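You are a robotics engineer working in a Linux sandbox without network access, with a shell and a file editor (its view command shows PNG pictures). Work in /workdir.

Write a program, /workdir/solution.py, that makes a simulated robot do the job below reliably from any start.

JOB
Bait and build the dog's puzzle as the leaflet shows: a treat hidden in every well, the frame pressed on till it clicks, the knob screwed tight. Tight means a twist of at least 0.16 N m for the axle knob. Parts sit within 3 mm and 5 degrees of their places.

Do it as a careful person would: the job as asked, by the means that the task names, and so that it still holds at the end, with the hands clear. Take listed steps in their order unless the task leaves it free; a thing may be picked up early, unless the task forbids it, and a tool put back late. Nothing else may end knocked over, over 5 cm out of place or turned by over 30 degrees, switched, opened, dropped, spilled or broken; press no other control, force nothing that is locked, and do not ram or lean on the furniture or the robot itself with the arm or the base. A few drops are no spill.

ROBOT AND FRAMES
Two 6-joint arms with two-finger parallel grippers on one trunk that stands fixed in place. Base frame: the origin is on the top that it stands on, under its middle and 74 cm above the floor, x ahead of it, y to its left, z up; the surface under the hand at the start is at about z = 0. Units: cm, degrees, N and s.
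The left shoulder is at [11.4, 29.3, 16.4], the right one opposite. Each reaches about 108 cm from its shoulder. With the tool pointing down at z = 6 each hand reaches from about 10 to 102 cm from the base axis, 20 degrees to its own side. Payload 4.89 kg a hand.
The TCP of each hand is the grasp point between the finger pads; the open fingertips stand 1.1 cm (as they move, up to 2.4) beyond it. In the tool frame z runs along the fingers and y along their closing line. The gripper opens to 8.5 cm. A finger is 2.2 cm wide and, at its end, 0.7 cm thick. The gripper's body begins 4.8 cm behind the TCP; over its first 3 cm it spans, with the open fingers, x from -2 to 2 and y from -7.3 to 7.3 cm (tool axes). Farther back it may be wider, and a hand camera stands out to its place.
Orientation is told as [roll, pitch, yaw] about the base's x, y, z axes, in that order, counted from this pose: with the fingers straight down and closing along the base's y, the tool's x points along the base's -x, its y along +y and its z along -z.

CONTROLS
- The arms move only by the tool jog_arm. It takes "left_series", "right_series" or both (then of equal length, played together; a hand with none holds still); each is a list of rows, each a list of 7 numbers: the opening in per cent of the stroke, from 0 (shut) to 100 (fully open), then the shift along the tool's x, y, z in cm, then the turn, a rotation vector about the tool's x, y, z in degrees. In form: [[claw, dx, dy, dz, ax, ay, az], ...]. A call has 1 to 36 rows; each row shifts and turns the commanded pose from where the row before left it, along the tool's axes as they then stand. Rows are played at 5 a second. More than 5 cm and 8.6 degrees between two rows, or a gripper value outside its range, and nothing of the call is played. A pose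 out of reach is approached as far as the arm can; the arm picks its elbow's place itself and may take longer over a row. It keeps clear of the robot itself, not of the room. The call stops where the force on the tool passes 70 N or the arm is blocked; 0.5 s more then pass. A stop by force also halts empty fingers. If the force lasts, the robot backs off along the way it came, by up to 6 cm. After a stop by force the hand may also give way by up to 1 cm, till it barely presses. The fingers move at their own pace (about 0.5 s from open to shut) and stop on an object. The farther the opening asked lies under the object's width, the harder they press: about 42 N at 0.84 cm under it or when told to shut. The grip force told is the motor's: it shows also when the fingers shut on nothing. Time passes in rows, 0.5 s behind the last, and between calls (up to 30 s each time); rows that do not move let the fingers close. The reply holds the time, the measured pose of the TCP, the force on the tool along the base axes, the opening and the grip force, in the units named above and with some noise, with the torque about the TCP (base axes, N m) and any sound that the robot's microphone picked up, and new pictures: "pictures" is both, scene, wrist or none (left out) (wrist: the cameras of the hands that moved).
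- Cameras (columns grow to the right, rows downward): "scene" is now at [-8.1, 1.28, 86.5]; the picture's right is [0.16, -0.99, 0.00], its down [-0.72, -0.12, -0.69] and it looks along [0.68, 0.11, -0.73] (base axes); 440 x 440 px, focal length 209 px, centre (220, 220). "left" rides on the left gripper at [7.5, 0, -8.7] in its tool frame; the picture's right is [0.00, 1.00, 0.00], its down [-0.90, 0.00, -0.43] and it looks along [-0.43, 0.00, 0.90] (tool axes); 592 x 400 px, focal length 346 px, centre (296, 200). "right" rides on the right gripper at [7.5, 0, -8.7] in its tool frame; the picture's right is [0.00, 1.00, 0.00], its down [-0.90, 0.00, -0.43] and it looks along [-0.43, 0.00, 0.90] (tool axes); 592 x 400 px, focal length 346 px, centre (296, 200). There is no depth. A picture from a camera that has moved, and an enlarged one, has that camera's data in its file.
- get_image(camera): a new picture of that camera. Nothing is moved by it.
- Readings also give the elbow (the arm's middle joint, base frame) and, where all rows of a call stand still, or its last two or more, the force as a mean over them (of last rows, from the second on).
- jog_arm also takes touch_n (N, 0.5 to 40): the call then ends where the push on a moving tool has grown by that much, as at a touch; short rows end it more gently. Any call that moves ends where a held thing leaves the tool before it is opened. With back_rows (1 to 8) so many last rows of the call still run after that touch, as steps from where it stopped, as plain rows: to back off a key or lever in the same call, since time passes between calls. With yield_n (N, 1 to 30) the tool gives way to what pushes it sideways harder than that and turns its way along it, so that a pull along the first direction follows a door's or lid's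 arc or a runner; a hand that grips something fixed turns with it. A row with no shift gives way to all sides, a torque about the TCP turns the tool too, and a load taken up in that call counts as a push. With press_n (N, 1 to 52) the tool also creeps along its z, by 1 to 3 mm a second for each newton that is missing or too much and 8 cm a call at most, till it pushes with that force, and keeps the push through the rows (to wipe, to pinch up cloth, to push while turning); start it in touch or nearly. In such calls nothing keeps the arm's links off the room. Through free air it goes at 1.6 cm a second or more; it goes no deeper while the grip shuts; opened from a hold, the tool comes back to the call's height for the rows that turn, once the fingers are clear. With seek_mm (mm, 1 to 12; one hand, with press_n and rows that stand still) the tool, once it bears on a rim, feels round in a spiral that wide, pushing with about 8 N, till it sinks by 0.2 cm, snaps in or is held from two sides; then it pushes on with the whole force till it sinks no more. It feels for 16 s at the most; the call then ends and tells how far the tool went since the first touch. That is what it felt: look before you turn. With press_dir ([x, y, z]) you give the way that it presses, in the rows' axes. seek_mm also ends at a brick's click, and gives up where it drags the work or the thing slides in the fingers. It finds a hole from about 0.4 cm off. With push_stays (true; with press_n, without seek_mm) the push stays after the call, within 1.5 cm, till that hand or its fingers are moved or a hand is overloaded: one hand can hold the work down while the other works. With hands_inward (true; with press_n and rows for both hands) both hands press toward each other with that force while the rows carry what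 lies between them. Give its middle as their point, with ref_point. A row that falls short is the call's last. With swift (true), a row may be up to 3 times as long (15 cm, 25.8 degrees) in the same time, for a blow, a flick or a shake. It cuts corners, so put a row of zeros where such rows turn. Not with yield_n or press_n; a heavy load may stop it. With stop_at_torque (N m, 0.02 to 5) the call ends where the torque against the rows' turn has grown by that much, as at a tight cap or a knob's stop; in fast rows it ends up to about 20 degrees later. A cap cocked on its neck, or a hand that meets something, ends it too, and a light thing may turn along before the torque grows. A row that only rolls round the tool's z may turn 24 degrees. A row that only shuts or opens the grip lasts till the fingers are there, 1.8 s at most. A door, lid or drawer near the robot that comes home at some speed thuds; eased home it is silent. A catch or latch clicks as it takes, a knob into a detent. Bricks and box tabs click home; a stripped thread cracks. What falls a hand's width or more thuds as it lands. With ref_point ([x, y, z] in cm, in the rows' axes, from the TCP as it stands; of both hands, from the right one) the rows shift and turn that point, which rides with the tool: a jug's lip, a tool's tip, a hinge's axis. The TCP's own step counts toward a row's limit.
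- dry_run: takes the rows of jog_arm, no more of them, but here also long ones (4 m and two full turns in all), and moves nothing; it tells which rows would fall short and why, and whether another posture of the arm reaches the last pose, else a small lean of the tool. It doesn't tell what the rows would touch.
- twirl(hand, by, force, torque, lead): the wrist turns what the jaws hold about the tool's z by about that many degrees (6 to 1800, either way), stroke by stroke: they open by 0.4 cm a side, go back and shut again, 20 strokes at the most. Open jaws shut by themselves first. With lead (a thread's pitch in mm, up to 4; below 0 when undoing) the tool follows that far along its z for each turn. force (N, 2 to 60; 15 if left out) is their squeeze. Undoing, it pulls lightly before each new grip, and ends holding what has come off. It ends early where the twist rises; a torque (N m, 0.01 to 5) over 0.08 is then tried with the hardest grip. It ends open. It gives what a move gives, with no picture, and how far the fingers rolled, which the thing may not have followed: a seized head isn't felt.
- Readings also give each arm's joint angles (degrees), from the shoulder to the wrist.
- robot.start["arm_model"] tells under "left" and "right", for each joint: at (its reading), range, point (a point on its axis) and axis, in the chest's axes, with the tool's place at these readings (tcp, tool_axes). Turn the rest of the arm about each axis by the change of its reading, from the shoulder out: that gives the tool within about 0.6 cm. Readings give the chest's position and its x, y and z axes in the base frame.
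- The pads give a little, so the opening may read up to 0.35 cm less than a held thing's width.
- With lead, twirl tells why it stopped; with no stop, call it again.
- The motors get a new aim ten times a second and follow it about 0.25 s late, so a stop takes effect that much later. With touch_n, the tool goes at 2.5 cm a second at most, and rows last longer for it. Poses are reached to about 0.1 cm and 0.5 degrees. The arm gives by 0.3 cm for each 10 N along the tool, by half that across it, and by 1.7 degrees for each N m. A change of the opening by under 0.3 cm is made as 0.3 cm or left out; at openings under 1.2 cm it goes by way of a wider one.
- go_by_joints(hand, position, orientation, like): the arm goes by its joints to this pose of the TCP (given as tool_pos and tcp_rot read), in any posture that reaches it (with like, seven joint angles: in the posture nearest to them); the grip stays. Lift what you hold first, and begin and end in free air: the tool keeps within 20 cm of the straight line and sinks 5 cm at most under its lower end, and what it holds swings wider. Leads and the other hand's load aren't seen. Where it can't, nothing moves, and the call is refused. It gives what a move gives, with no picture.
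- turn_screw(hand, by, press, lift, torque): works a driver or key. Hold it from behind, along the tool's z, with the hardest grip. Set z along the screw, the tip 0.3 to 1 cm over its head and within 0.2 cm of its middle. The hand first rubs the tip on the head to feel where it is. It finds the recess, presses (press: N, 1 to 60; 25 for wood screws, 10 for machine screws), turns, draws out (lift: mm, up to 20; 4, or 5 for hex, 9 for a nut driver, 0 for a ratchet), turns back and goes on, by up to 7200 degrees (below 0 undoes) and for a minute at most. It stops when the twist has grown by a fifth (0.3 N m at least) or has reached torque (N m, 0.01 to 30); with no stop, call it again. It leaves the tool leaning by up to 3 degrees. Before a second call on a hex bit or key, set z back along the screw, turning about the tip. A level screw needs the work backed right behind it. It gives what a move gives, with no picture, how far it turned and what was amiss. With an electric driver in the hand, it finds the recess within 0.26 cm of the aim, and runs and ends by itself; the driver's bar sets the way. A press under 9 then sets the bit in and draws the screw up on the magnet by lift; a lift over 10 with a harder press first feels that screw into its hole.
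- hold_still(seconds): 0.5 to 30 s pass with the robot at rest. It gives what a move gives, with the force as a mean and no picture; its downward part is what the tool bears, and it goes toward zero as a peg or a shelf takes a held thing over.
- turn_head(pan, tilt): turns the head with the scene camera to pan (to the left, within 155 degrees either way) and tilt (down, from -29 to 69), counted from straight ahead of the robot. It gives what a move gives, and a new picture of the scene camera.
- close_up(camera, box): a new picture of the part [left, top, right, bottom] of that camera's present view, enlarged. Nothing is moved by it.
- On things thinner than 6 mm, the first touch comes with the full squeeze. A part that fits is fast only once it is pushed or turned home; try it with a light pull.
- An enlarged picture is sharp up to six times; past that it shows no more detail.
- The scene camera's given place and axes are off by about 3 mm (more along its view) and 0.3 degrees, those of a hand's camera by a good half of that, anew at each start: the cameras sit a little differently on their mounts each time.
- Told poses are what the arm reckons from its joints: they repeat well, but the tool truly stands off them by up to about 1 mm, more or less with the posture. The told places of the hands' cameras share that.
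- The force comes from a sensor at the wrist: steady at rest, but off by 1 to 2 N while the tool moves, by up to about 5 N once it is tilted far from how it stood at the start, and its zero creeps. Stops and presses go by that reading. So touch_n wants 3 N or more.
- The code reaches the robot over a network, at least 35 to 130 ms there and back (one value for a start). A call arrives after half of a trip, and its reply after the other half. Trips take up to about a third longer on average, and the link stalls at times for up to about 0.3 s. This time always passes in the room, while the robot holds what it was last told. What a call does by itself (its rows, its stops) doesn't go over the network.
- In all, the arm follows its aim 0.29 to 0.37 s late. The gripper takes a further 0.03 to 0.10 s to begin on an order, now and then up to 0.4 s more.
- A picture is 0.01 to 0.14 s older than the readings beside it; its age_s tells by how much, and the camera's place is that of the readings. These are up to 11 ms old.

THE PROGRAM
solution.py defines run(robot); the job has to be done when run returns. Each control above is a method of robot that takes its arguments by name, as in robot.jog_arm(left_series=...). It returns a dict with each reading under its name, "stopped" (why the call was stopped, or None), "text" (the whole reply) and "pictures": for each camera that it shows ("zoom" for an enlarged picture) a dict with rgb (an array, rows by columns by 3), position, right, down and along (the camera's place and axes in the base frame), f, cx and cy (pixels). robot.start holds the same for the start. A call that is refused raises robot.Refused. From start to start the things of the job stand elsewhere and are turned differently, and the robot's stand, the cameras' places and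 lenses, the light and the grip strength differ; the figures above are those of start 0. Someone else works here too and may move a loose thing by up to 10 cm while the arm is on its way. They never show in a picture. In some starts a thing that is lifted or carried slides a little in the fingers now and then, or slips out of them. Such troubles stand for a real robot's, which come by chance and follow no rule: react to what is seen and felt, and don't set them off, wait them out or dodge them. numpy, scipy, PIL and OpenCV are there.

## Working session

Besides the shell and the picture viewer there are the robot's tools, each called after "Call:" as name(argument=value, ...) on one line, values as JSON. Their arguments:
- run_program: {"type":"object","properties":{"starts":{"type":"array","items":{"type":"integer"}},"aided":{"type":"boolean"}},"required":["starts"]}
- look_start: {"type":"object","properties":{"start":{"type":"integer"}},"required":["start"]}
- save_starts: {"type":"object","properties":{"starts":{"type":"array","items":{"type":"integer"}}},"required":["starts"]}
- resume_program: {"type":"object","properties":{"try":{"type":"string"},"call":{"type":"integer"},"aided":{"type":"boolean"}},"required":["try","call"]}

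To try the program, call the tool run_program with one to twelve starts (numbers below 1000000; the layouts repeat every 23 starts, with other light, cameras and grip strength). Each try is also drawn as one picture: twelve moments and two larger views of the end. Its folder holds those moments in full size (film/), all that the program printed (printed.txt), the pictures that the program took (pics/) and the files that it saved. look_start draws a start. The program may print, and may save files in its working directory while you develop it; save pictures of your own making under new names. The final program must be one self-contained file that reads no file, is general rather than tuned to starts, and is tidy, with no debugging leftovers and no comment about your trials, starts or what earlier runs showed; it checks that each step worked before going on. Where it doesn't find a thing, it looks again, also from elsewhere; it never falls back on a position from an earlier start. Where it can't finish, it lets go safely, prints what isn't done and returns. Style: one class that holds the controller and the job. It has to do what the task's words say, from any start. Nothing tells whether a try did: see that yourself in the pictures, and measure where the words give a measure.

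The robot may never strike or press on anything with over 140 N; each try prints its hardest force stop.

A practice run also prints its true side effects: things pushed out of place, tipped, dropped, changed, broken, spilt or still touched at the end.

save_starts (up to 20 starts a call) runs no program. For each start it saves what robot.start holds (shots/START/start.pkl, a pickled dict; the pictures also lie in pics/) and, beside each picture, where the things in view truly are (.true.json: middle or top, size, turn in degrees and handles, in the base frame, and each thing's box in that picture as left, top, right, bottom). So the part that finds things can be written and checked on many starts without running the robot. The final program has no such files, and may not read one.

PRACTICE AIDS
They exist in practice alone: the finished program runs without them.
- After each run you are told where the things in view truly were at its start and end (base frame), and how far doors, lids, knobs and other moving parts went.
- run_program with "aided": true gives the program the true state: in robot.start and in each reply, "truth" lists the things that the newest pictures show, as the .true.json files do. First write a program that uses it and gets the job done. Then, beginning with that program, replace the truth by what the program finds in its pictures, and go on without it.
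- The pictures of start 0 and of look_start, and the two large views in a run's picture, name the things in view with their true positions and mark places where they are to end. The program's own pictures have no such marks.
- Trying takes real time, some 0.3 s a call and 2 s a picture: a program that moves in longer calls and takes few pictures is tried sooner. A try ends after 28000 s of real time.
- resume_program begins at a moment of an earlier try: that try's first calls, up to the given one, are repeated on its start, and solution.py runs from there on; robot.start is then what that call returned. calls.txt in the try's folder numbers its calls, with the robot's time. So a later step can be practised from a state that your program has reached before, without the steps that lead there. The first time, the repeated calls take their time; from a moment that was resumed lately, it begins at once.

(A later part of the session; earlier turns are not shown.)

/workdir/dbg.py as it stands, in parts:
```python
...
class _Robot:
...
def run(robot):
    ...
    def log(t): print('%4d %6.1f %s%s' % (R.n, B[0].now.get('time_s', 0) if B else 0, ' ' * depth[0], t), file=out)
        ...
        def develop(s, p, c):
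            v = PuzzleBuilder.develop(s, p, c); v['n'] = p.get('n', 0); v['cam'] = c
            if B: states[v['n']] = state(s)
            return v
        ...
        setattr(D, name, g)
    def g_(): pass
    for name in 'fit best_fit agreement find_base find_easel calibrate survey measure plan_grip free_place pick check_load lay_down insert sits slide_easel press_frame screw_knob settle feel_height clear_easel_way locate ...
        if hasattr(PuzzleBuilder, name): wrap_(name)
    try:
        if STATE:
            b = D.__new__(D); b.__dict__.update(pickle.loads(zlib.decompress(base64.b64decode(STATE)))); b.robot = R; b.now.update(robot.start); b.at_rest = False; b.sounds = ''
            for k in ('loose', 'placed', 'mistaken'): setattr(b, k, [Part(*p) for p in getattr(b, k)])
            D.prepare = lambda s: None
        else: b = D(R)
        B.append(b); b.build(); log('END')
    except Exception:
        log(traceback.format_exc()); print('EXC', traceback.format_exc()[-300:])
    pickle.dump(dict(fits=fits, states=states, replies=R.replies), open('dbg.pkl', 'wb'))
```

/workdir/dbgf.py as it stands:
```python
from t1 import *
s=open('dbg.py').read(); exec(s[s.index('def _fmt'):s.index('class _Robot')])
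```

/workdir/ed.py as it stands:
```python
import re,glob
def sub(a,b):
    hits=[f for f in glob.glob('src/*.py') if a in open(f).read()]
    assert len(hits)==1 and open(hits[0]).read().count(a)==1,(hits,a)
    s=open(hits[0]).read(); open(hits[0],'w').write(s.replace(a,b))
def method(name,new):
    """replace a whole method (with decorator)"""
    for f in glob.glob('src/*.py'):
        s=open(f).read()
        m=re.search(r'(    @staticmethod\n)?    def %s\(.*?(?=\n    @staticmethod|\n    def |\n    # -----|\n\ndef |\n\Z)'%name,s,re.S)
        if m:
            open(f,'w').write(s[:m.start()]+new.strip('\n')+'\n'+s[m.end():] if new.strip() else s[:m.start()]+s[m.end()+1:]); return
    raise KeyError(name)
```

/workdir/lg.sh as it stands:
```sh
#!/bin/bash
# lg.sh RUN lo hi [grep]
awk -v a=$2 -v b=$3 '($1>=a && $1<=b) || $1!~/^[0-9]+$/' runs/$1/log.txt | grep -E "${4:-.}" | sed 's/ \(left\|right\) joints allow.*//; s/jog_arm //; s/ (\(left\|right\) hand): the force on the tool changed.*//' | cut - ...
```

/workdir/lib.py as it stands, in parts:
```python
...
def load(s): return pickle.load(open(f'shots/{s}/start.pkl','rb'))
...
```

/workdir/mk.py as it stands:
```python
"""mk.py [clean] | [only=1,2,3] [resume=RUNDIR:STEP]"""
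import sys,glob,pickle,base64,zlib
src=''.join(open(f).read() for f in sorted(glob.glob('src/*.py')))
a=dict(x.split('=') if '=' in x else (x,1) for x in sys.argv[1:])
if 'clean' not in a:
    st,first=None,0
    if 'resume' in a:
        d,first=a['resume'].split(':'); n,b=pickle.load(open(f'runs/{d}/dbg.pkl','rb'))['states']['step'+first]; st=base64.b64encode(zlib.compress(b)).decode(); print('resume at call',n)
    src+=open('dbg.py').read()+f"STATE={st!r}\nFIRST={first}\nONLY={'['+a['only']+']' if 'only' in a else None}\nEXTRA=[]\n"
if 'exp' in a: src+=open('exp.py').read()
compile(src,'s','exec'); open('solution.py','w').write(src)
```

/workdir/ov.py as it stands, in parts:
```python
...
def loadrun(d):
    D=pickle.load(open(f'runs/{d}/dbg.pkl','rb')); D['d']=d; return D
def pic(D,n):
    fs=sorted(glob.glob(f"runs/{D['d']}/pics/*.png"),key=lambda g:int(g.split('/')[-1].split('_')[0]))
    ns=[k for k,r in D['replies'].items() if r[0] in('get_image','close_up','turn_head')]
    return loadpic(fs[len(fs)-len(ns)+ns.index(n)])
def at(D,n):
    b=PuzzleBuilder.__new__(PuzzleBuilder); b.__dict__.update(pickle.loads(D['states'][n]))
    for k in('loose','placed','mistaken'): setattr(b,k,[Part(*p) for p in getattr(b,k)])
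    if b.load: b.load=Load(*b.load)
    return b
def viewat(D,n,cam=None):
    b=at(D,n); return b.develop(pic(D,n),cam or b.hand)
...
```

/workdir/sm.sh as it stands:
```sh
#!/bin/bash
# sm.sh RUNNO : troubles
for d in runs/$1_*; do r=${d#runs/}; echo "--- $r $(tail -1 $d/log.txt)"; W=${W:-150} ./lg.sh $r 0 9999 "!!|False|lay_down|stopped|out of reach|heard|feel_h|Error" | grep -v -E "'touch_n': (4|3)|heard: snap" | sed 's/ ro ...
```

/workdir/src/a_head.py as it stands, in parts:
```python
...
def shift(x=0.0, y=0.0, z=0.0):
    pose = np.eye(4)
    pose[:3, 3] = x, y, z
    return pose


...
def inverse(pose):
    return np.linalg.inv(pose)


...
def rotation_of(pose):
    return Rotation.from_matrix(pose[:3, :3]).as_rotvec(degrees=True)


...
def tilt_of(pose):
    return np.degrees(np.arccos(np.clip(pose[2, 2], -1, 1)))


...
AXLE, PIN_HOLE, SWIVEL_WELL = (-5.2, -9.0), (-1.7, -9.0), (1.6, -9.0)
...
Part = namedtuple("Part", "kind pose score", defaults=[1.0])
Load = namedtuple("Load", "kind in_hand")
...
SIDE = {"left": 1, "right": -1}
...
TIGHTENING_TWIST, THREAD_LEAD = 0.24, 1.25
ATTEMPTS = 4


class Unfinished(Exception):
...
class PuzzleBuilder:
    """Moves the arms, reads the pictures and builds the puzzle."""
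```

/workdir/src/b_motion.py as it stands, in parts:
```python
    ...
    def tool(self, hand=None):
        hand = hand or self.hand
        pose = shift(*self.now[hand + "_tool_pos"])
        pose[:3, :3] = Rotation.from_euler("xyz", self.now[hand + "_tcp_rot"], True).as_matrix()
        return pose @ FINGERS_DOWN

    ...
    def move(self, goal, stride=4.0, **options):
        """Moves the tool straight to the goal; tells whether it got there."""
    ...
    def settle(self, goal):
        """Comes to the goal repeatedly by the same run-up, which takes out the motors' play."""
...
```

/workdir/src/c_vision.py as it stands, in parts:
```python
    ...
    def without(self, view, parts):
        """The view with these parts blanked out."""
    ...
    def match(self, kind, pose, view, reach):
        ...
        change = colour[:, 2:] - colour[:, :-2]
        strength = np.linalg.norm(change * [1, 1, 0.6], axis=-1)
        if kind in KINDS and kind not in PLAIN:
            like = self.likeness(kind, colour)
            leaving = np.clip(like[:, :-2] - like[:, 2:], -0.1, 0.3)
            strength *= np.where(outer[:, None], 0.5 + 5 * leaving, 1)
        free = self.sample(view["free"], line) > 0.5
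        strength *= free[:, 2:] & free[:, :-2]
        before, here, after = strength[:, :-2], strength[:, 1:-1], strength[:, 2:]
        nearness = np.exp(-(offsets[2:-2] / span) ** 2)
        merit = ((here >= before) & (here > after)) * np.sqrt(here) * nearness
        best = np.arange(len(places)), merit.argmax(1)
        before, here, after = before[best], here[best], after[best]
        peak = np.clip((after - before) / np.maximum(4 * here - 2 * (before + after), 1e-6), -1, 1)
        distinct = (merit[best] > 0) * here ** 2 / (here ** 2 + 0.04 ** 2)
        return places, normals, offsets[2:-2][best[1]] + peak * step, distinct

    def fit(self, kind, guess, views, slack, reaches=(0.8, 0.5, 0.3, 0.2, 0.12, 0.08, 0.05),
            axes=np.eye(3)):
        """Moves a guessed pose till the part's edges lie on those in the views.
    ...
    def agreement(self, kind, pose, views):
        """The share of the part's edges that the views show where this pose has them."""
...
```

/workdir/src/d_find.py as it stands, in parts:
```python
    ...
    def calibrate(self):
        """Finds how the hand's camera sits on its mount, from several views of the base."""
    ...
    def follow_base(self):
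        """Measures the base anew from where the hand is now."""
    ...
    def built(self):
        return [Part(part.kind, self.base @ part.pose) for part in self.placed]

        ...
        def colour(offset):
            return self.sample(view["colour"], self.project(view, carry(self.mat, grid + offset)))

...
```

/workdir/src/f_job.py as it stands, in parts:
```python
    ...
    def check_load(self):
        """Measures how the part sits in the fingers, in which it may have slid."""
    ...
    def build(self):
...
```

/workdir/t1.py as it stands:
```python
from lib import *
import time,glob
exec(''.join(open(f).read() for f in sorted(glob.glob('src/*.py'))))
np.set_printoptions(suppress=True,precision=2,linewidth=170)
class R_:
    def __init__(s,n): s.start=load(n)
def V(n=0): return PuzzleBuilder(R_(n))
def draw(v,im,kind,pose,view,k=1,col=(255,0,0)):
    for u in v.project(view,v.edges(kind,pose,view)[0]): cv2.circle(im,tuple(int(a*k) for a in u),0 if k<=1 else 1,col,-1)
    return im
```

Call:
run_program(starts=[4,12,14])

```text
start 4: the program ran to its end; ended at 1298 s after 940 calls; force stops 0; side effects: none; picture: runs/014_start4/film.png
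truly, at the start (base frame, cm): swivel cup middle [46.8, -28.7, 2.0], turned -89.0 degrees; swivel cup middle [38.8, -17.5, 2.0], turned 90.0 degrees; swivel lid middle [38.8, -9.5, 1.5], turned 90.0 degrees; spacer ring middle [34.3, -23.8, 1.4], turned 47.0 degrees; lock pin middle [50.5, -10.5, 5.1], turned 90.0 degrees; puzzle slider middle [28.8, 44.2, 2.0], turned -132.0 degrees; puzzle slider middle [44.5, 46.5, 2.4], turned 90.0 degrees; hiding cone middle [36.0, 34.0, 3.3], turned 90.0 degrees; hiding cone middle [41.7, 40.4, 3.3], turned -178.0 degrees; hiding cone middle [29.7, 52.6, 3.0], turned -151.0 degrees; round dog treat middle [48.0, 33.6, 1.6], turned -167.0 degrees; round dog treat middle [52.5, 39.0, 1.6], turned 90.0 degrees; round dog treat middle [43.5, 52.8, 1.6], turned -132.0 degrees; round dog treat middle [52.8, 51.0, 1.6], turned 90.0 degrees; round dog treat middle [58.1, 12.5, 1.6], turned -6.0 degrees; round dog treat middle [58.8, 39.3, 1.6], turned 90.0 degrees
truly, at the end (base frame, cm): swivel cup middle [43.5, 3.8, 4.2], turned 89.0 degrees; swivel cup middle [43.5, 3.8, 6.2], turned 89.0 degrees; swivel lid middle [43.5, 3.8, 7.7], turned 89.0 degrees; spacer ring middle [39.7, 3.8, 8.6], turned 74.0 degrees; lock pin middle [43.2, 3.8, 6.3], turned 106.0 degrees; puzzle slider middle [49.9, 12.9, 4.6], turned 90.0 degrees; puzzle slider middle [40.0, 12.9, 4.6], turned 90.0 degrees; hiding cone middle [50.7, 21.1, 4.8], turned 61.0 degrees; hiding cone middle [44.9, 23.7, 4.8], turned 168.0 degrees; hiding cone middle [39.2, 21.1, 4.8], turned -122.0 degrees; round dog treat middle [46.5, 3.8, 6.4], turned -79.0 degrees; axle knob middle [39.7, 3.9, 10.2], turned -39.0 degrees; slider frame middle [44.9, 12.9, 4.4],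 turned 90.0 degrees; dog puzzle base middle [44.9, 12.9, 5.7], turned 90.0 degrees; dog puzzle leaflet middle [18.5, -0.6, 13.3], turned 90.0 degrees; baiting board middle [48.0, 13.0, 1.6], turned 90.0 degrees

start 12: the program ran to its end; ended at 1311 s after 898 calls; force stops 0; side effects: none; picture: runs/014_start12/film.png
truly, at the start (base frame, cm): swivel cup middle [42.6, -36.6, 1.7], turned -49.0 degrees; swivel cup middle [43.8, -22.5, 2.0], turned 90.0 degrees; swivel lid middle [43.4, -14.6, 1.5], turned -87.0 degrees; spacer ring middle [32.3, -14.8, 0.4], turned -119.0 degrees; lock pin middle [55.5, -15.5, 5.1], turned 90.0 degrees; puzzle slider middle [48.7, 48.2, 2.4], turned 175.0 degrees; puzzle slider middle [38.7, 36.3, 2.4], turned -70.0 degrees; hiding cone middle [42.8, 28.2, 3.3], turned -52.0 degrees; hiding cone middle [33.8, 43.2, 2.8], turned -105.0 degrees; hiding cone middle [41.0, 45.4, 3.3], turned 90.0 degrees; round dog treat middle [50.6, 26.7, 1.6], turned -98.0 degrees; round dog treat middle [57.5, 34.0, 1.6], turned 90.0 degrees; round dog treat middle [50.4, 32.4, 1.6], turned -19.0 degrees; round dog treat middle [55.2, 48.5, 1.6], turned -17.0 degrees; round dog treat middle [63.0, 7.5, 1.6], turned 2.0 degrees; round dog treat middle [69.3, 48.1, 1.6], turned -148.0 degrees
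truly, at the end (base frame, cm): swivel cup middle [48.4, -1.2, 4.2], turned 89.0 degrees; swivel cup middle [48.4, -1.2, 6.2], turned 89.0 degrees; swivel lid middle [48.4, -1.2, 7.7], turned 89.0 degrees; spacer ring middle [44.6, -1.1, 8.6], turned 107.0 degrees; lock pin middle [48.1, -1.2, 6.3], turned 105.0 degrees; puzzle slider middle [54.8, 7.9, 4.6], turned 90.0 degrees; puzzle slider middle [44.9, 7.9, 4.6], turned -90.0 degrees; hiding cone middle [55.8, 16.1, 4.8], turned -82.0 degrees; hiding cone middle [44.2, 16.1, 4.8], turned -117.0 degrees; hiding cone middle [49.9, 18.7, 4.8], turned 59.0 degrees; round dog treat middle [51.4, -1.1, 6.4], turned 165.0 degrees; axle knob middle [44.7, -1.1, 10.2], turned 68.0 degrees; slider frame middle [49.9, 7.9, 4.4], turned 90.0 degrees; dog puzzle leaflet middle [19.9, 11.1, 13.3], turned 91.0 degrees; dog puzzle base middle [49.9, 7.9, 5.7], turned 90.0 degrees

start 14: the program ran to its end; ended at 336 s after 304 calls; force stops 0; side effects: none; picture: runs/014_start14/film.png
truly, at the start (base frame, cm): swivel cup middle [49.2, -36.1, 1.8], turned -172.0 degrees; swivel cup middle [43.8, -22.5, 2.0], turned 90.0 degrees; swivel lid middle [43.8, -14.5, 1.5], turned 90.0 degrees; lock pin middle [55.5, -15.5, 5.1], turned 90.0 degrees; puzzle slider middle [49.5, 32.0, 2.4], turned 90.0 degrees; puzzle slider middle [49.5, 41.5, 2.4], turned 90.0 degrees; hiding cone middle [41.0, 29.0, 3.3], turned 90.0 degrees; hiding cone middle [42.7, 39.1, 3.3], turned -176.0 degrees; hiding cone middle [41.0, 45.4, 3.3], turned 90.0 degrees; round dog treat middle [57.8, 28.0, 1.6], turned 90.0 degrees; round dog treat middle [57.5, 34.0, 1.6], turned 90.0 degrees; round dog treat middle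 [34.7, 34.2, 1.3], turned 93.0 degrees; round dog treat middle [49.4, 49.2, 1.6], turned -138.0 degrees; round dog treat middle [65.7, 28.4, 1.6], turned -115.0 degrees; round dog treat middle [63.8, 34.3, 1.6], turned 90.0 degrees; round dog treat middle [35.4, 49.0, 1.3], turned 142.0 degrees
truly, at the end (base frame, cm): swivel cup middle [49.2, -36.1, 1.8], turned -172.0 degrees; swivel cup middle [43.8, -22.5, 2.0], turned 90.0 degrees; swivel lid middle [43.8, -14.5, 1.5], turned 90.0 degrees; spacer ring middle [35.4, -23.6, 1.1], turned 151.0 degrees; lock pin middle [55.5, -15.5, 5.1], turned 90.0 degrees; puzzle slider middle [49.5, 32.0, 2.4], turned 90.0 degrees; puzzle slider middle [49.5, 41.5, 2.4], turned 90.0 degrees; hiding cone middle [41.0, 29.0, 3.3], turned 90.0 degrees; hiding cone middle [42.7, 39.1, 3.3], turned -176.0 degrees; hiding cone middle [41.0, 45.4, 3.3], turned 90.0 degrees; round dog treat middle [55.7, 16.2, 2.4], turned 75.0 degrees; round dog treat middle [44.1, 16.2, 2.4], turned 75.0 degrees; round dog treat middle [34.7, 34.2, 1.3], turned 93.0 degrees; round dog treat middle [49.4, 49.2, 1.6], turned -139.0 degrees; round dog treat middle [49.9, 18.8, 2.4], turned -138.0 degrees; round dog treat middle [45.0, 8.0, 2.4], turned 15.0 degrees
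Stopped: the treat won't go into its place. Not done: a treat in a slider's well; a treat in the well by the axle; a slider over its well; a slider over its well; the frame; a cone over its well; a cone over its well; a cone over its well; the orange cup; a treat in the orange cup; the yellow cup; a treat in the yellow cup; the lid; the spacer ring; the knob; lining up the cups; the lock pin.
```

```bash
cd /workdir && ./sm.sh 014; W=170 ./lg.sh 014_start14 195 304 "measure|plan_grip|pick|!!|touch|dry" | head -50
```

```text
--- 014_start12  898 1310.6 END
 493  582.5 lay_down() -> None 
 700  851.3  * {'touch_n': 6} pos[47.26, -1.01, 10.47] F[-0.9, 0.0, 0.5] w4.04 g43.1 stopped in row 15
 709  865.8  * {'touch_n': 6} pos[47.09, -1.03, 10.6] F[-1.1, 0.1, 1.2] w4.04 g42.5 stopped in row 14
 712  872.6  insert !! the lid won't go into its place
 718  886.3 lay_down() -> None 
 743  920.8  * {'touch_n': 6} pos[47.28, -1.0, 9.68] F[-0.3, -0.5, 1.4] w4.08 g40.0 stopped in row 15
 828 1170.0  * twirl pos[44.65, -1.03, 11.82] F[-0.3, -0
 833 1219.1  feel_height(<44.80 -1.06 11.20 y0.1 t0.0>) -> 0.16 
--- 014_start14  304  335.9 END
 226  265.2   plan_grip !! there is no room to take the treat
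 226  265.2  pick !! there is no room to take the treat
 247  278.3   plan_grip !! there is no room to take the treat
 247  278.3  pick !! there is no room to take the treat
 268  291.3   plan_grip !! there is no room to take the treat
 268  291.3  pick !! there is no room to take the treat
 289  304.7   plan_grip !! there is no room to take the treat
 289  304.7  pick !! there is no room to take the treat
--- 014_start4  940 1298.2 END
 241  279.2  pick !! the treat isn't where it was
 354  394.8 lay_down() -> None 
 423  486.3  * {} pos[45.07, 12.9, 7.43] F[-0.4, 0.4, -0.1] w3.88 g0.0 stopped in row 4 (right hand): the held
 550  612.7 lay_down() -> None 
 609  681.6  * {'touch_n': 6} pos[42.46, 4.03, 9.53] F[-1.3, 0.3, -0.7] w4.08 g35.0 stopped in row 19
 618  697.0  * {'touch_n': 6} pos[42.46, 4.0, 10.09] F[-1.3, 0.5, -0.9] w4.08 g35.1 stopped in row 17
 624  706.6  * {'touch_n': 6} pos[42.61, 3.9, 11.47] F[-1.6, 0.5, -0.5] w4.08 g35.9 stopped in row 12
 627  712.5  insert !! the orange cup won't go into its place
 633  724.1 lay_down() -> None 
 881 1205.3  * twirl pos[39.78, 3.89, 11.9] F[-0.2, 0.5, 
 886 1229.6  feel_height(<39.88 3.87 11.25 y0.2 t0.0>) -> 0.16 
 199  246.2  * {'touch_n': 6} pos[45.01, 7.98, 6.39] rot[-0.1, -1.2, -75.1] F[0.4, 0.2, 0.0] T[-0.02, 0.06, -0.01] w2.47 g6.1 
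 218  265.2  measure((treat <34.67 34.27 1.00 y-0.0 t0.0> 0.61)) -> (treat <34.27 34.17 1.07 y-25.1 t91.8> 0.85)  cpu2.9
 219  265.2   * dry left hand would fall short: row 1, 2, 3 (row 1: the arm would meet the robot's body; short by 5.0 cm and 17.0 
 220  265.2   * dry left hand would fall short: row 1, 2 (row 1: the arm would meet the robot's body; short by 9.6 cm and 28.0 deg
 221  265.2   * dry left hand would fall short: row 1, 2, 3 (row 1: the arm would meet the robot's body; short by 5.0 cm and 17.0 
 222  265.2   * dry left hand would fall short: row 1, 2, 3, 4, 5, 6 (row 1: the arm would meet the robot's body; short by 1.8 cm 
 223  265.2   * dry left hand would fall short: row 1, 2, 3, 4, 5 (row 1: the arm would meet the robot's body; short by 2.0 cm and
 224  265.2   * dry left hand would fall short: row 1, 2 (row 1: the arm would meet the robot's body; short by 9.6 cm and 28.0 deg
 225  265.2   * dry left hand would fall short: row 1, 2, 3, 4, 5, 6 (row 1: the arm would meet the robot's body; short by 1.8 cm 
 226  265.2   * dry left hand would fall short: row 1, 2, 3, 4, 5 (row 1: the arm would meet the robot's body; short by 2.0 cm and
 226  265.2   plan_grip !! there is no room to take the treat
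 226  265.2  pick !! there is no room to take the treat
 237  278.3  measure((treat <34.67 34.27 1.00 y-0.0 t0.0> 0.60)) -> (treat <34.22 34.19 1.13 y-1.8 t91.8> 0.85)  cpu2.7
 238  278.3   * dry left hand would fall short: row 1, 2, 3 (row 1: the arm would meet the robot's body; short by 4.8 cm and 17.0 
 239  278.3   * dry left hand would fall short: row 1, 2 (row 1: the arm would meet the robot's body; short by 9.5 cm and 28.0 deg
 240  278.3   * dry left hand would fall short: row 1, 2, 3 (row 1: the arm would meet the robot's body; short by 4.8 cm and 17.0 
 241  278.3   * dry left hand would fall short: row 1, 2, 3, 4, 5, 6 (row 1: the arm would meet the robot's body; short by 1.7 cm 
 242  278.3   * dry left hand would fall short: row 1, 2, 3, 4, 5 (row 1: the arm would meet the robot's body; short by 1.8 cm and
 243  278.3   * dry left hand would fall short: row 1, 2 (row 1: the arm would meet the robot's body; short by 9.5 cm and 28.0 deg
 244  278.3   * dry left hand would fall short: row 1, 2, 3, 4, 5, 6 (row 1: the arm would meet the robot's body; short by 2.0 cm 
 245  278.3   * dry left hand would fall short: row 1, 2, 3, 4, 5, 6 (row 1: the arm would meet the robot's body; short by 1.7 cm 
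 246  278.3   * dry left hand would fall short: row 1, 2, 3, 4, 5 (row 1: the arm would meet the robot's body; short by 1.8 cm and
 247  278.3   * dry left hand would fall short: row 1, 2, 3, 4, 5, 6 (row 1: the arm would meet the robot's body; short by 2.0 cm 
 247  278.3   plan_grip !! there is no room to take the treat
 247  278.3  pick !! there is no room to take the treat
 258  291.3  measure((treat <34.67 34.27 1.00 y-0.0 t0.0> 0.59)) -> (treat <34.21 34.18 1.16 y-80.6 t91.5> 0.87)  cpu2.5
 259  291.3   * dry left hand would fall short: row 1, 2, 3 (row 1: the arm would meet the robot's body; short by 4.9 cm and 16.0 
 260  291.3   * dry left hand would fall short: row 1, 2 (row 1: the arm would meet the robot's body; short by 9.4 cm and 28.0 deg
 261  291.3   * dry left hand would fall short: row 1, 2, 3 (row 1: the arm would meet the robot's body; short by 4.9 cm and 16.0 
 262  291.3   * dry left hand would fall short: row 1, 2, 3, 4, 5, 6 (row 1: the arm would meet the robot's body; short by 1.7 cm 
 263  291.3   * dry left hand would fall short: row 1, 2, 3, 4, 5 (row 1: the arm would meet the robot's body; short by 1.8 cm and
 264  291.3   * dry left hand would fall short: row 1, 2 (row 1: the arm would meet the robot's body; short by 9.4 cm and 28.0 deg
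 265  291.3   * dry left hand would fall short: row 1, 2, 3, 4, 5, 6 (row 1: the arm would meet the robot's body; short by 2.0 cm 
 266  291.3   * dry left hand would fall short: row 1, 2, 3, 4, 5, 6 (row 1: the arm would meet the robot's body; short by 1.7 cm 
 267  291.3   * dry left hand would fall short: row 1, 2, 3, 4, 5 (row 1: the arm would meet the robot's body; short by 1.8 cm and
 268  291.3   * dry left hand would fall short: row 1, 2, 3, 4, 5, 6 (row 1: the arm would meet the robot's body; short by 2.0 cm 
 268  291.3   plan_grip !! there is no room to take the treat
 268  291.3  pick !! there is no room to take the treat
 279  304.7  measure((treat <34.67 34.27 1.00 y-0.0 t0.0> 0.59)) -> (treat <34.25 34.18 1.13 y-24.9 t91.7> 0.86)  cpu2.3
 280  304.7   * dry left hand would fall short: row 1, 2, 3 (row 1: the arm would meet the robot's body; short by 4.7 cm and 17.0 
 281  304.7   * dry left hand would fall short: row 1, 2 (row 1: the arm would meet the robot's body; short by 9.4 cm and 28.0 deg
 282  304.7   * dry left hand would fall short: row 1, 2, 3 (row 1: the arm would meet the robot's body; short by 4.7 cm and 17.0 
 283  304.7   * dry left hand would fall short: row 1, 2, 3, 4, 5, 6 (row 1: the arm would meet the robot's body; short by 1.6 cm 
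 284  304.7   * dry left hand would fall short: row 1, 2, 3, 4, 5 (row 1: the arm would meet the robot's body; short by 1.8 cm and
 285  304.7   * dry left hand would fall short: row 1, 2 (row 1: the arm would meet the robot's body; short by 9.4 cm and 28.0 deg
 286  304.7   * dry left hand would fall short: row 1, 2, 3, 4, 5, 6 (row 1: the arm would meet the robot's body; short by 2.0 cm 
 287  304.7   * dry left hand would fall short: row 1, 2, 3, 4, 5, 6 (row 1: the arm would meet the robot's body; short by 1.6 cm 
 288  304.7   * dry left hand would fall short: row 1, 2, 3, 4, 5 (row 1: the arm would meet the robot's body; short by 1.8 cm and
 289  304.7   * dry left hand would fall short: row 1, 2, 3, 4, 5, 6 (row 1: the arm would meet the robot's body; short by 2.0 cm 
 289  304.7   plan_grip !! there is no room to take the treat
```

```bash
cd /workdir && W=190 ./lg.sh 014_start4 595 660 "pick|check_load|settle|touch|fit\(base"; W=190 ./lg.sh 014_start12 688 745 "pick|check_load|settle|touch|fit\(base"; W=420 ./lg.sh 014_start4 418 424;  grep -h "agreement(base" runs/014*/log.txt | awk '{print $5}' | sort -n | head -8 | xargs; grep -h -B1 " sits(" runs/014*/log.txt | grep best_fit | sed 's/.*-> (//; s/<.*>//; s/)//' | sort | awk '{k=$1; a[k]=a[k]" "$NF} END{for(k in a) print k,a[k]}'
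```

```text
 597  661.5  * {'touch_n': 5} pos[48.07, -28.66, 3.65] rot[-0.1, 0.0, 1.0] F[-0.5, -0.1, 0.3] T[0.0, -0.08, 0.04] w5.52 g0.1 
 599  666.5 pick(orange cup) -> None in hand <-0.95 -0.03 -2.64 y-180.0 t0.1> w4.08 g35.2
 603  674.1  check_load() -> None in hand <-0.94 0.02 -2.77 y179.9 t0.1> w4.08 g35.6
 604  674.1  fit(base <45.00 13.07 3.20 y0.3 t0.0> (V604)) -> <45.16 12.93 3.20 y0.2 t0.0> 
 608  681.6  settle(<42.55 3.93 13.67 y-179.7 t0.1>) -> None (-0.05 -0.04 -0.02)(0.09 0.16 -0.10)
 609  681.6  * {'touch_n': 6} pos[42.46, 4.03, 9.53] rot[-0.2, 0.2, -179.6] F[-1.3, 0.3, -0.7] T[-0.08, -0.03, 0.02] w4.08 g35.0 stopped in row 19
 612  689.5  check_load() -> None in hand <-0.94 -0.03 -2.79 y179.9 t0.6> w4.08 g35.6
 613  689.5  fit(base <45.16 12.93 3.20 y0.2 t0.0> (V613)) -> <45.14 12.95 3.20 y0.2 t0.0> 
 617  697.0  settle(<42.51 3.91 13.68 y-179.7 t0.6>) -> None (0.02 -0.05 -0.02)(0.05 -0.06 -0.06)
 618  697.0  * {'touch_n': 6} pos[42.46, 4.0, 10.09] rot[-0.2, 0.5, -179.6] F[-1.3, 0.5, -0.9] T[-0.07, -0.06, 0.01] w4.08 g35.1 stopped in row 17
 621  704.3  check_load() -> None in hand <-0.91 -0.03 -2.80 y180.0 t1.0> w4.08 g35.1
 622  704.3  fit(base <45.14 12.95 3.20 y0.2 t0.0> (V622)) -> <45.13 12.95 3.20 y0.3 t0.0> 
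 623  706.6  settle(<42.59 3.91 13.69 y-179.7 t1.0>) -> None (-0.00 -0.00 0.01)(0.03 -0.08 -0.00)
 624  706.6  * {'touch_n': 6} pos[42.61, 3.9, 11.47] rot[-0.2, 0.9, -179.7] F[-1.6, 0.5, -0.5] T[-0.07, -0.04, 0.0] w4.08 g35.9 stopped in row 12
 627  712.5  check_load() -> None in hand <-0.86 -0.02 -2.80 y179.9 t7.1> w4.08 g35.6
 631  719.0  * {'touch_n': 4} pos[59.9, 0.22, 3.64] rot[-0.1, 7.2, 90.3] F[-0.6, 0.4, -0.4] T[-0.05, -0.11, 0.02] w4.08 g36.1 
 646  737.7  * {'touch_n': 5} pos[59.86, 0.02, 3.74] rot[0.2, 0.1, -89.8] F[-0.4, 0.2, 0.0] T[-0.05, -0.08, 0.02] w5.52 g0.1 
 648  742.9 pick(orange cup) -> None in hand <0.99 0.02 -2.72 y0.1 t0.1> w4.08 g34.6
 652  748.3  check_load() -> None in hand <1.03 -0.07 -2.81 y0.2 t0.5> w4.08 g34.6
 653  748.3  fit(base <45.13 12.95 3.20 y0.3 t0.0> (V653)) -> <45.02 12.91 3.20 y0.2 t0.0> 
 657  755.8  settle(<42.35 3.96 13.72 y-0.0 t0.5>) -> None (-0.08 0.00 0.04)(0.07 -0.12 0.29)
 658  755.8  * {'touch_n': 6} pos[42.37, 4.0, 5.95] rot[0.1, 0.2, -0.3] F[-0.2, 0.5, 0.6] T[-0.05, -0.09, 0.02] w4.08 g34.3 
 688  830.5  * {'touch_n': 5} pos[44.73, -14.48, 3.54] rot[0.1, -0.2, 2.8] F[-0.7, 0.2, 0.7] T[-0.02, -0.12, 0.02] w5.52 g0.0 
 690  835.8 pick(lid) -> None in hand <-1.01 -0.03 -2.49 y179.9 t0.3> w4.04 g43.2
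 694  843.5  check_load() -> None in hand <-1.00 -0.02 -2.62 y-180.0 t0.3> w4.04 g43.2
 695  843.5  fit(base <50.02 7.92 3.25 y0.0 t0.1> (V695)) -> <50.06 7.97 3.25 y0.1 t0.1> 
 699  851.3  settle(<47.39 -1.06 13.56 y-179.9 t0.3>) -> None (-0.01 0.03 -0.06)(-0.04 0.31 -0.11)
 700  851.3  * {'touch_n': 6} pos[47.26, -1.01, 10.47] rot[0.0, -0.3, -179.8] F[-0.9, 0.0, 0.5] T[0.03, -0.07, 0.03] w4.04 g43.1 stopped in row 15
 703  858.1  check_load() -> None in hand <-0.93 -0.01 -2.64 y180.0 t6.7> w4.04 g42.7
 704  858.1  fit(base <50.06 7.97 3.25 y0.1 t0.1> (V704)) -> <50.07 7.97 3.25 y0.1 t0.1> 
 708  865.8  settle(<47.16 -1.06 13.45 y-179.8 t6.7>) -> None (0.01 0.00 0.03)(-0.15 -0.12 0.17)
 709  865.8  * {'touch_n': 6} pos[47.09, -1.03, 10.6] rot[0.1, 6.6, 180.0] F[-1.1, 0.1, 1.2] T[0.01, -0.16, 0.05] w4.04 g42.5 stopped in row 14
 712  872.6  check_load() -> None in hand <-0.84 -0.01 -2.66 y179.9 t14.4> w4.04 g42.8
 716  881.0  * {'touch_n': 4} pos[46.53, -12.04, 3.48] rot[0.0, 14.4, 0.1] F[-1.6, -0.4, 1.6] T[0.07, -0.25, 0.04] w4.04 g41.9 stopped in row 7
 731  899.9  * {'touch_n': 5} pos[45.92, -11.93, 3.51] rot[0.2, 0.7, -179.9] F[-0.5, -0.6, 0.9] T[0.09, -0.09, 0.03] w5.6 g0.2 
 733  905.2 pick(lid) -> None in hand <0.93 0.13 -2.43 y-0.1 t0.4> w4.08 g40.3
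 737  913.0  check_load() -> None in hand <1.06 0.00 -2.51 y0.5 t0.6> w4.08 g40.2
 738  913.0  fit(base <50.07 7.97 3.25 y0.1 t0.1> (V738)) -> <49.98 7.96 3.25 y0.2 t0.1> 
 742  920.8  settle(<47.27 -1.03 13.46 y-0.4 t0.6>) -> None (-0.03 0.01 0.11)(0.14 -0.11 -0.17)
 743  920.8  * {'touch_n': 6} pos[47.28, -1.0, 9.68] rot[-0.3, 0.3, -0.2] F[-0.3, -0.5, 1.4] T[0.07, -0.1, 0.02] w4.08 g40.0 stopped in row 15
 421  479.8  * {'touch_n': 4} pos[44.99, 12.96, 7.29] rot[-0.1, -0.1, 0.0] F[-0.3, 0.5, 1.1] T[-0.04, -0.06, 0.02] w3.88 g0.1 stopped in row 7
 422  481.9  * {'press_n': 35} pos[45.01, 13.1, 7.04] rot[-0.1, -0.2, 0.2] F[-6.7, -3.0, 32.5] T[-0.25, 0.2, -0.01] w4.24 g8.5 heard: snap
 423  486.3  * {} pos[45.07, 12.9, 7.43] rot[0.0, 0.0, 0.2] F[-0.4, 0.4, -0.1] T[-0.06, -0.06, 0.0] w3.88 g0.0 stopped in row 4 (right hand): the held thing left the tool; the commanded pose is now the measured one
 423  487.7 press_frame() -> None 
0.76 0.78 0.79 0.79 0.81 0.82 0.82 0.83
treat  0.79 0.80 0.80 0.83 0.83 0.84 0.84 0.85 0.85 0.86 0.88 0.89 0.90 0.90 0.91 0.91 0.91 0.92 0.92 0.92
orange  0.77 0.78
lid  0.85 0.85
yellow  0.77 0.77
ring  0.87 0.88
frame  0.61 0.73
pin  0.67 0.70
knob  0.67 0.70
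cone  0.66 0.71 0.72 0.72 0.75 0.77
slider  0.70 0.77 0.78 0.80
```

```bash
cd /workdir && python3 - <<'EOF'
from ed import *
sub('''        before, here, after = strength[:, :-2], strength[:, 1:-1], strength[:, 2:]
        nearness = np.exp(-(offsets[2:-2] / span) ** 2)
        merit = ((here >= before) & (here > after)) * np.sqrt(here) * nearness
        best = np.arange(len(places)), merit.argmax(1)
        before, here, after = before[best], here[best], after[best]
        peak = np.clip((after - before) / np.maximum(4 * here - 2 * (before + after), 1e-6), -1, 1)
        distinct = (merit[best] > 0) * here ** 2 / (here ** 2 + 0.04 ** 2)
        return places, normals, offsets[2:-2][best[1]] + peak * step, distinct
''','''        here = strength[:, 1:-1]
        nearness = np.exp(-(offsets[2:-2] / span) ** 2)
        merit = ((here >= strength[:, :-2]) & (here > strength[:, 2:])) * np.sqrt(here) * nearness
        best = np.arange(len(places)), merit.argmax(1)
        distinct = (merit[best] > 0) * here[best] ** 2 / (here[best] ** 2 + 0.04 ** 2)
        # On the logarithmic scale an edge seems to lie toward its dark side; this undoes that.
        slope = np.log(strength + 1e-4) + GAMMA[0] * colour[:, 1:-1, 2]
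        before, here, after = (slope[best[0], best[1] + index] for index in range(3))
        peak = np.clip((after - before) / np.maximum(4 * here - 2 * (before + after), 0.1), -1.5, 1.5)
        return places, normals, offsets[2:-2][best[1]] + peak * step, distinct
''')
sub('ATTEMPTS = 4\n','ATTEMPTS = 4\nGAMMA = [1.0]\n')
EOF
cat > t12.py <<'EOF'
from ov import *
from dbgf import _fmt
for g in map(float,sys.argv[1:]):
  GAMMA[0]=g; M=[];Z={};B=[];AG=[]
  for d,truth in (('014_start4',(45,13)),('014_start12',(50,8)),('012_start8',(50,8)),('012_start2',(50,-2))):
    D=loadrun(d); mounts={}
    for h in SIDE:
        ns=[n for n,r in D['replies'].items() if r[0]=='get_image' and r[1]['camera']==h][:5]
        b=at(D,ns[0]); it=iter([viewat(D,n,h) for n in ns]); b.travel=lambda g:0; b.look=lambda:next(it); b.calibrate(); mounts[h]=b.mount[h]
        M.append(np.r_[b.mount[h][:3,3],rotation_of(b.mount[h]),b.base[:2,3]-truth])
    def rv(v):
        b=at(D,v['n']); b.mount.update(mounts); return b,b.develop(pic(D,v['n']),v['cam'])
    for who,kind,pose,views in D['fits']:
        if who=='pick' and tilt_of(pose)<2 and abs(pose[2,3]-1)<.2 and kind in('lid','yellow cup','orange cup','frame','slider','ring'):
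            b,v=rv(views[0]); p=b.fit(kind,pose,[v],(1,1,1,.1,.1,5),(.2,.1,.05,.05)); Z.setdefault(kind,[]).append(p[2,3]-1)
        if who=='follow_base' and (d,views[0]['n']) in (('014_start4',622),('014_start4',653),('014_start12',704),('014_start12',738)):
            b,v=rv(views[0]); v=b.without(v,[p for p in b.built() if p.kind not in('treat','rail')]+[Part(b.load.kind,b.tool()@b.load.in_hand)])
            q=shift(*pose[:2,3],3.2); p=b.fit('base',q,[v],(.5,.5,0,0,0,1),(.4,.25,.15,.1,.05)); B.append(p[:2,3]-truth); AG.append(b.agreement('base',p,[v]))
  print('gamma',g,'\n mount mean',np.mean(M,0),'\n sd',np.std(M,0),'\n',{k:'%.2f+-%.2f'%(np.mean(z),np.std(z)) for k,z in Z.items()},'\n',np.ravel(B),np.mean(AG),flush=True)
EOF
(python3 t12.py 0 2 > /tmp/a.txt 2>&1 & python3 t12.py 1 > /tmp/b.txt 2>&1; wait); cat /tmp/a.txt /tmp/b.txt
```

```text
gamma 0.0 
 mount mean [ 0.01  0.07 -0.06  0.2   0.06 -0.03  0.01 -0.02] 
 sd [0.15 0.12 0.15 0.13 0.11 0.18 0.03 0.03] 
 {'slider': '0.03+-0.02', 'frame': '-0.02+-0.02', 'orange cup': '0.03+-0.02', 'yellow cup': '0.02+-0.01', 'lid': '0.06+-0.02', 'ring': '0.05+-0.02'} 
 [ 0.13 -0.05  0.03 -0.09  0.03 -0.04 -0.01 -0.05] 0.9744230122208928
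gamma 2.0 
 mount mean [ 0.01 -0.02 -0.18 -0.03  0.06 -0.04  0.01 -0.02] 
 sd [0.14 0.1  0.15 0.07 0.08 0.19 0.03 0.03] 
 {'slider': '0.07+-0.03', 'frame': '0.05+-0.01', 'orange cup': '0.02+-0.02', 'yellow cup': '-0.00+-0.01', 'lid': '0.08+-0.02', 'ring': '0.06+-0.01'} 
 [ 0.18 -0.    0.06 -0.06  0.09 -0.   -0.   -0.02] 0.9353567238205198
gamma 1.0 
 mount mean [ 0.02  0.03 -0.11  0.09  0.04 -0.02  0.02 -0.02] 
 sd [0.15 0.11 0.15 0.08 0.1  0.19 0.03 0.03] 
 {'slider': '0.06+-0.01', 'frame': '0.05+-0.01', 'orange cup': '0.01+-0.02', 'yellow cup': '-0.04+-0.02', 'lid': '0.04+-0.01', 'ring': '0.05+-0.01'} 
 [ 0.16 -0.02  0.06 -0.07  0.05 -0.02  0.01 -0.03] 0.956036172642258
```

```bash
cd /workdir && python3 - <<'EOF'
from ed import *
s=open('src/c_vision.py').read()
a=s.index("        here = strength[:, 1:-1]\n"); b=s.index("        return places, normals, offsets[2:-2][best[1]]")
s=s[:a]+'''        before, here, after = strength[:, :-2], strength[:, 1:-1], strength[:, 2:]
        nearness = np.exp(-(offsets[2:-2] / span) ** 2)
        merit = ((here >= before) & (here > after)) * np.sqrt(here) * nearness
        best = np.arange(len(places)), merit.argmax(1)
        before, here, after = before[best], here[best], after[best]
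        peak = np.clip((after - before) / np.maximum(4 * here - 2 * (before + after), 1e-6), -1, 1)
        distinct = (merit[best] > 0) * here ** 2 / (here ** 2 + 0.04 ** 2)
'''+s[b:]
open('src/c_vision.py','w').write(s)
sub('GAMMA = [1.0]\n','')
s=open('mk.py').read()
s=s.replace("n,b=pickle.load(open(f'runs/{d}/dbg.pkl','rb'))['states']['step'+first];","S=pickle.load(open(f'runs/{d}/dbg.pkl','rb'))['states']; n,b=(first[1:],S[int(first[1:])]) if first[0]=='@' else S['step'+first]; first=0 if first[0]=='@' else first;")
open('mk.py','w').write(s)
s=open('dbg.py').read()
s=s.replace("            D.prepare = lambda s: None\n","            D.prepare = lambda s: None; b.load = b.load and Load(*b.load); b.__dict__.setdefault('fallen', None)\n")
s=s.replace("B.append(b); b.build()","B.append(b); D.log = lambda s, t: log(t); b.build()")
open('dbg.py','w').write(s)
EOF
cat > exp.py <<'EOF'

def _exp(self):
    seat = shift(*PIN_HOLE, 0)
    def tool_at(h): return self.base @ shift(z=h) @ seat @ inverse(self.load.in_hand)
    for how in ('yield', 'plain'):
        for off in ((.12, 0), (-.12, 0), (0, .12), (0, -.12), (.19, 0), (-.19, 0)):
            self.check_load(); self.follow_base()
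            self.log('=== %s %s' % (how, off))
            self.settle(shift(*off) @ tool_at(7.7))
            for _ in range(4):
                left = self.tool()[2, 3] - tool_at(0.3)[2, 3]
                if left < .2: break
                self.move(shift(z=-left) @ self.tool(), .25, **({'touch_n': 4} if how == 'plain' else {'touch_n': 6, 'yield_n': 2}))
            self.move(shift(z=tool_at(8.7)[2, 3] - self.tool()[2, 3]) @ self.tool(), .4)
            self.move(tool_at(8.7))
PuzzleBuilder.build = _exp
EOF
python3 mk.py exp resume=012_start2:@238
```

```text
resume at call 238
```

Call:
resume_program(try="012_start2", call=238)

```text
start 2: the program ran to its end; ended at 404 s after 65 calls; force stops 0; side effects: sniff cup is still touched; picture: runs/015_start2/film.png
truly, at the start (base frame, cm): swivel cup middle [40.3, -42.1, 2.0], turned 81.0 degrees; swivel cup middle [43.8, -32.5, 2.0], turned 90.0 degrees; swivel lid middle [43.8, -24.5, 1.5], turned 90.0 degrees; spacer ring middle [55.7, -44.9, 1.4], turned -2.0 degrees; lock pin middle [55.5, -25.5, 5.1], turned 90.0 degrees; puzzle slider middle [49.5, 22.0, 2.4], turned 90.0 degrees; puzzle slider middle [42.4, 35.1, 2.4], turned 124.0 degrees; hiding cone middle [36.1, 11.5, 3.3], turned 135.0 degrees; hiding cone middle [37.5, 22.2, 3.3], turned 35.0 degrees; hiding cone middle [34.6, 37.4, 2.9], turned -94.0 degrees; round dog treat middle [57.8, 18.0, 1.6], turned 90.0 degrees; round dog treat middle [57.8, 36.0, 1.6], turned 90.0 degrees; round dog treat middle [70.3, 41.9, 1.1], turned 15.0 degrees; round dog treat middle [64.4, 30.3, 1.6], turned 90.0 degrees; axle knob middle [65.4, -44.9, 2.1], turned -126.0 degrees; slider frame middle [64.5, -32.0, 1.5], turned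 180.0 degrees
truly, at the end (base frame, cm): swivel cup middle [48.8, -11.0, 12.6], turned 90.0 degrees; swivel cup middle [43.8, -32.5, 2.0], turned 90.0 degrees; swivel lid middle [43.8, -24.5, 1.5], turned 90.0 degrees; lock pin middle [55.5, -25.5, 5.1], turned 90.0 degrees; puzzle slider middle [45.0, -2.0, 4.6], turned 90.0 degrees; puzzle slider middle [55.0, -2.0, 4.6], turned 90.0 degrees; hiding cone middle [55.8, 6.2, 4.8], turned 120.0 degrees; hiding cone middle [37.5, 22.2, 3.3], turned 35.0 degrees; hiding cone middle [34.6, 37.4, 2.9], turned -94.0 degrees; round dog treat middle [51.6, -10.9, 2.4], turned 58.0 degrees; round dog treat middle [57.8, 36.0, 1.6], turned 90.0 degrees; round dog treat middle [70.3, 41.9, 1.1], turned 15.0 degrees; round dog treat middle [64.4, 30.3, 1.6], turned 90.0 degrees; axle knob middle [65.4, -44.9, 2.1], turned -126.0 degrees; slider frame middle [50.0, -2.0, 4.4], turned -90.0 degrees; dog puzzle base middle [50.0, -2.0, 5.7], turned 90.0 degrees
EXC self.follow_base()
    ~~~~~~~~~~~~~~~^^
  File "solution.py", line 1312, in g
    try: r = f(s, *a, **k)
             ~^^^^^^^^^^^^
  File "solution.py", line 1026, in check_load
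    raise Setback(f"the {kind} lies badly in the fingers")
<run_path>.Setback: the orange cup lies badly in the fingers
```

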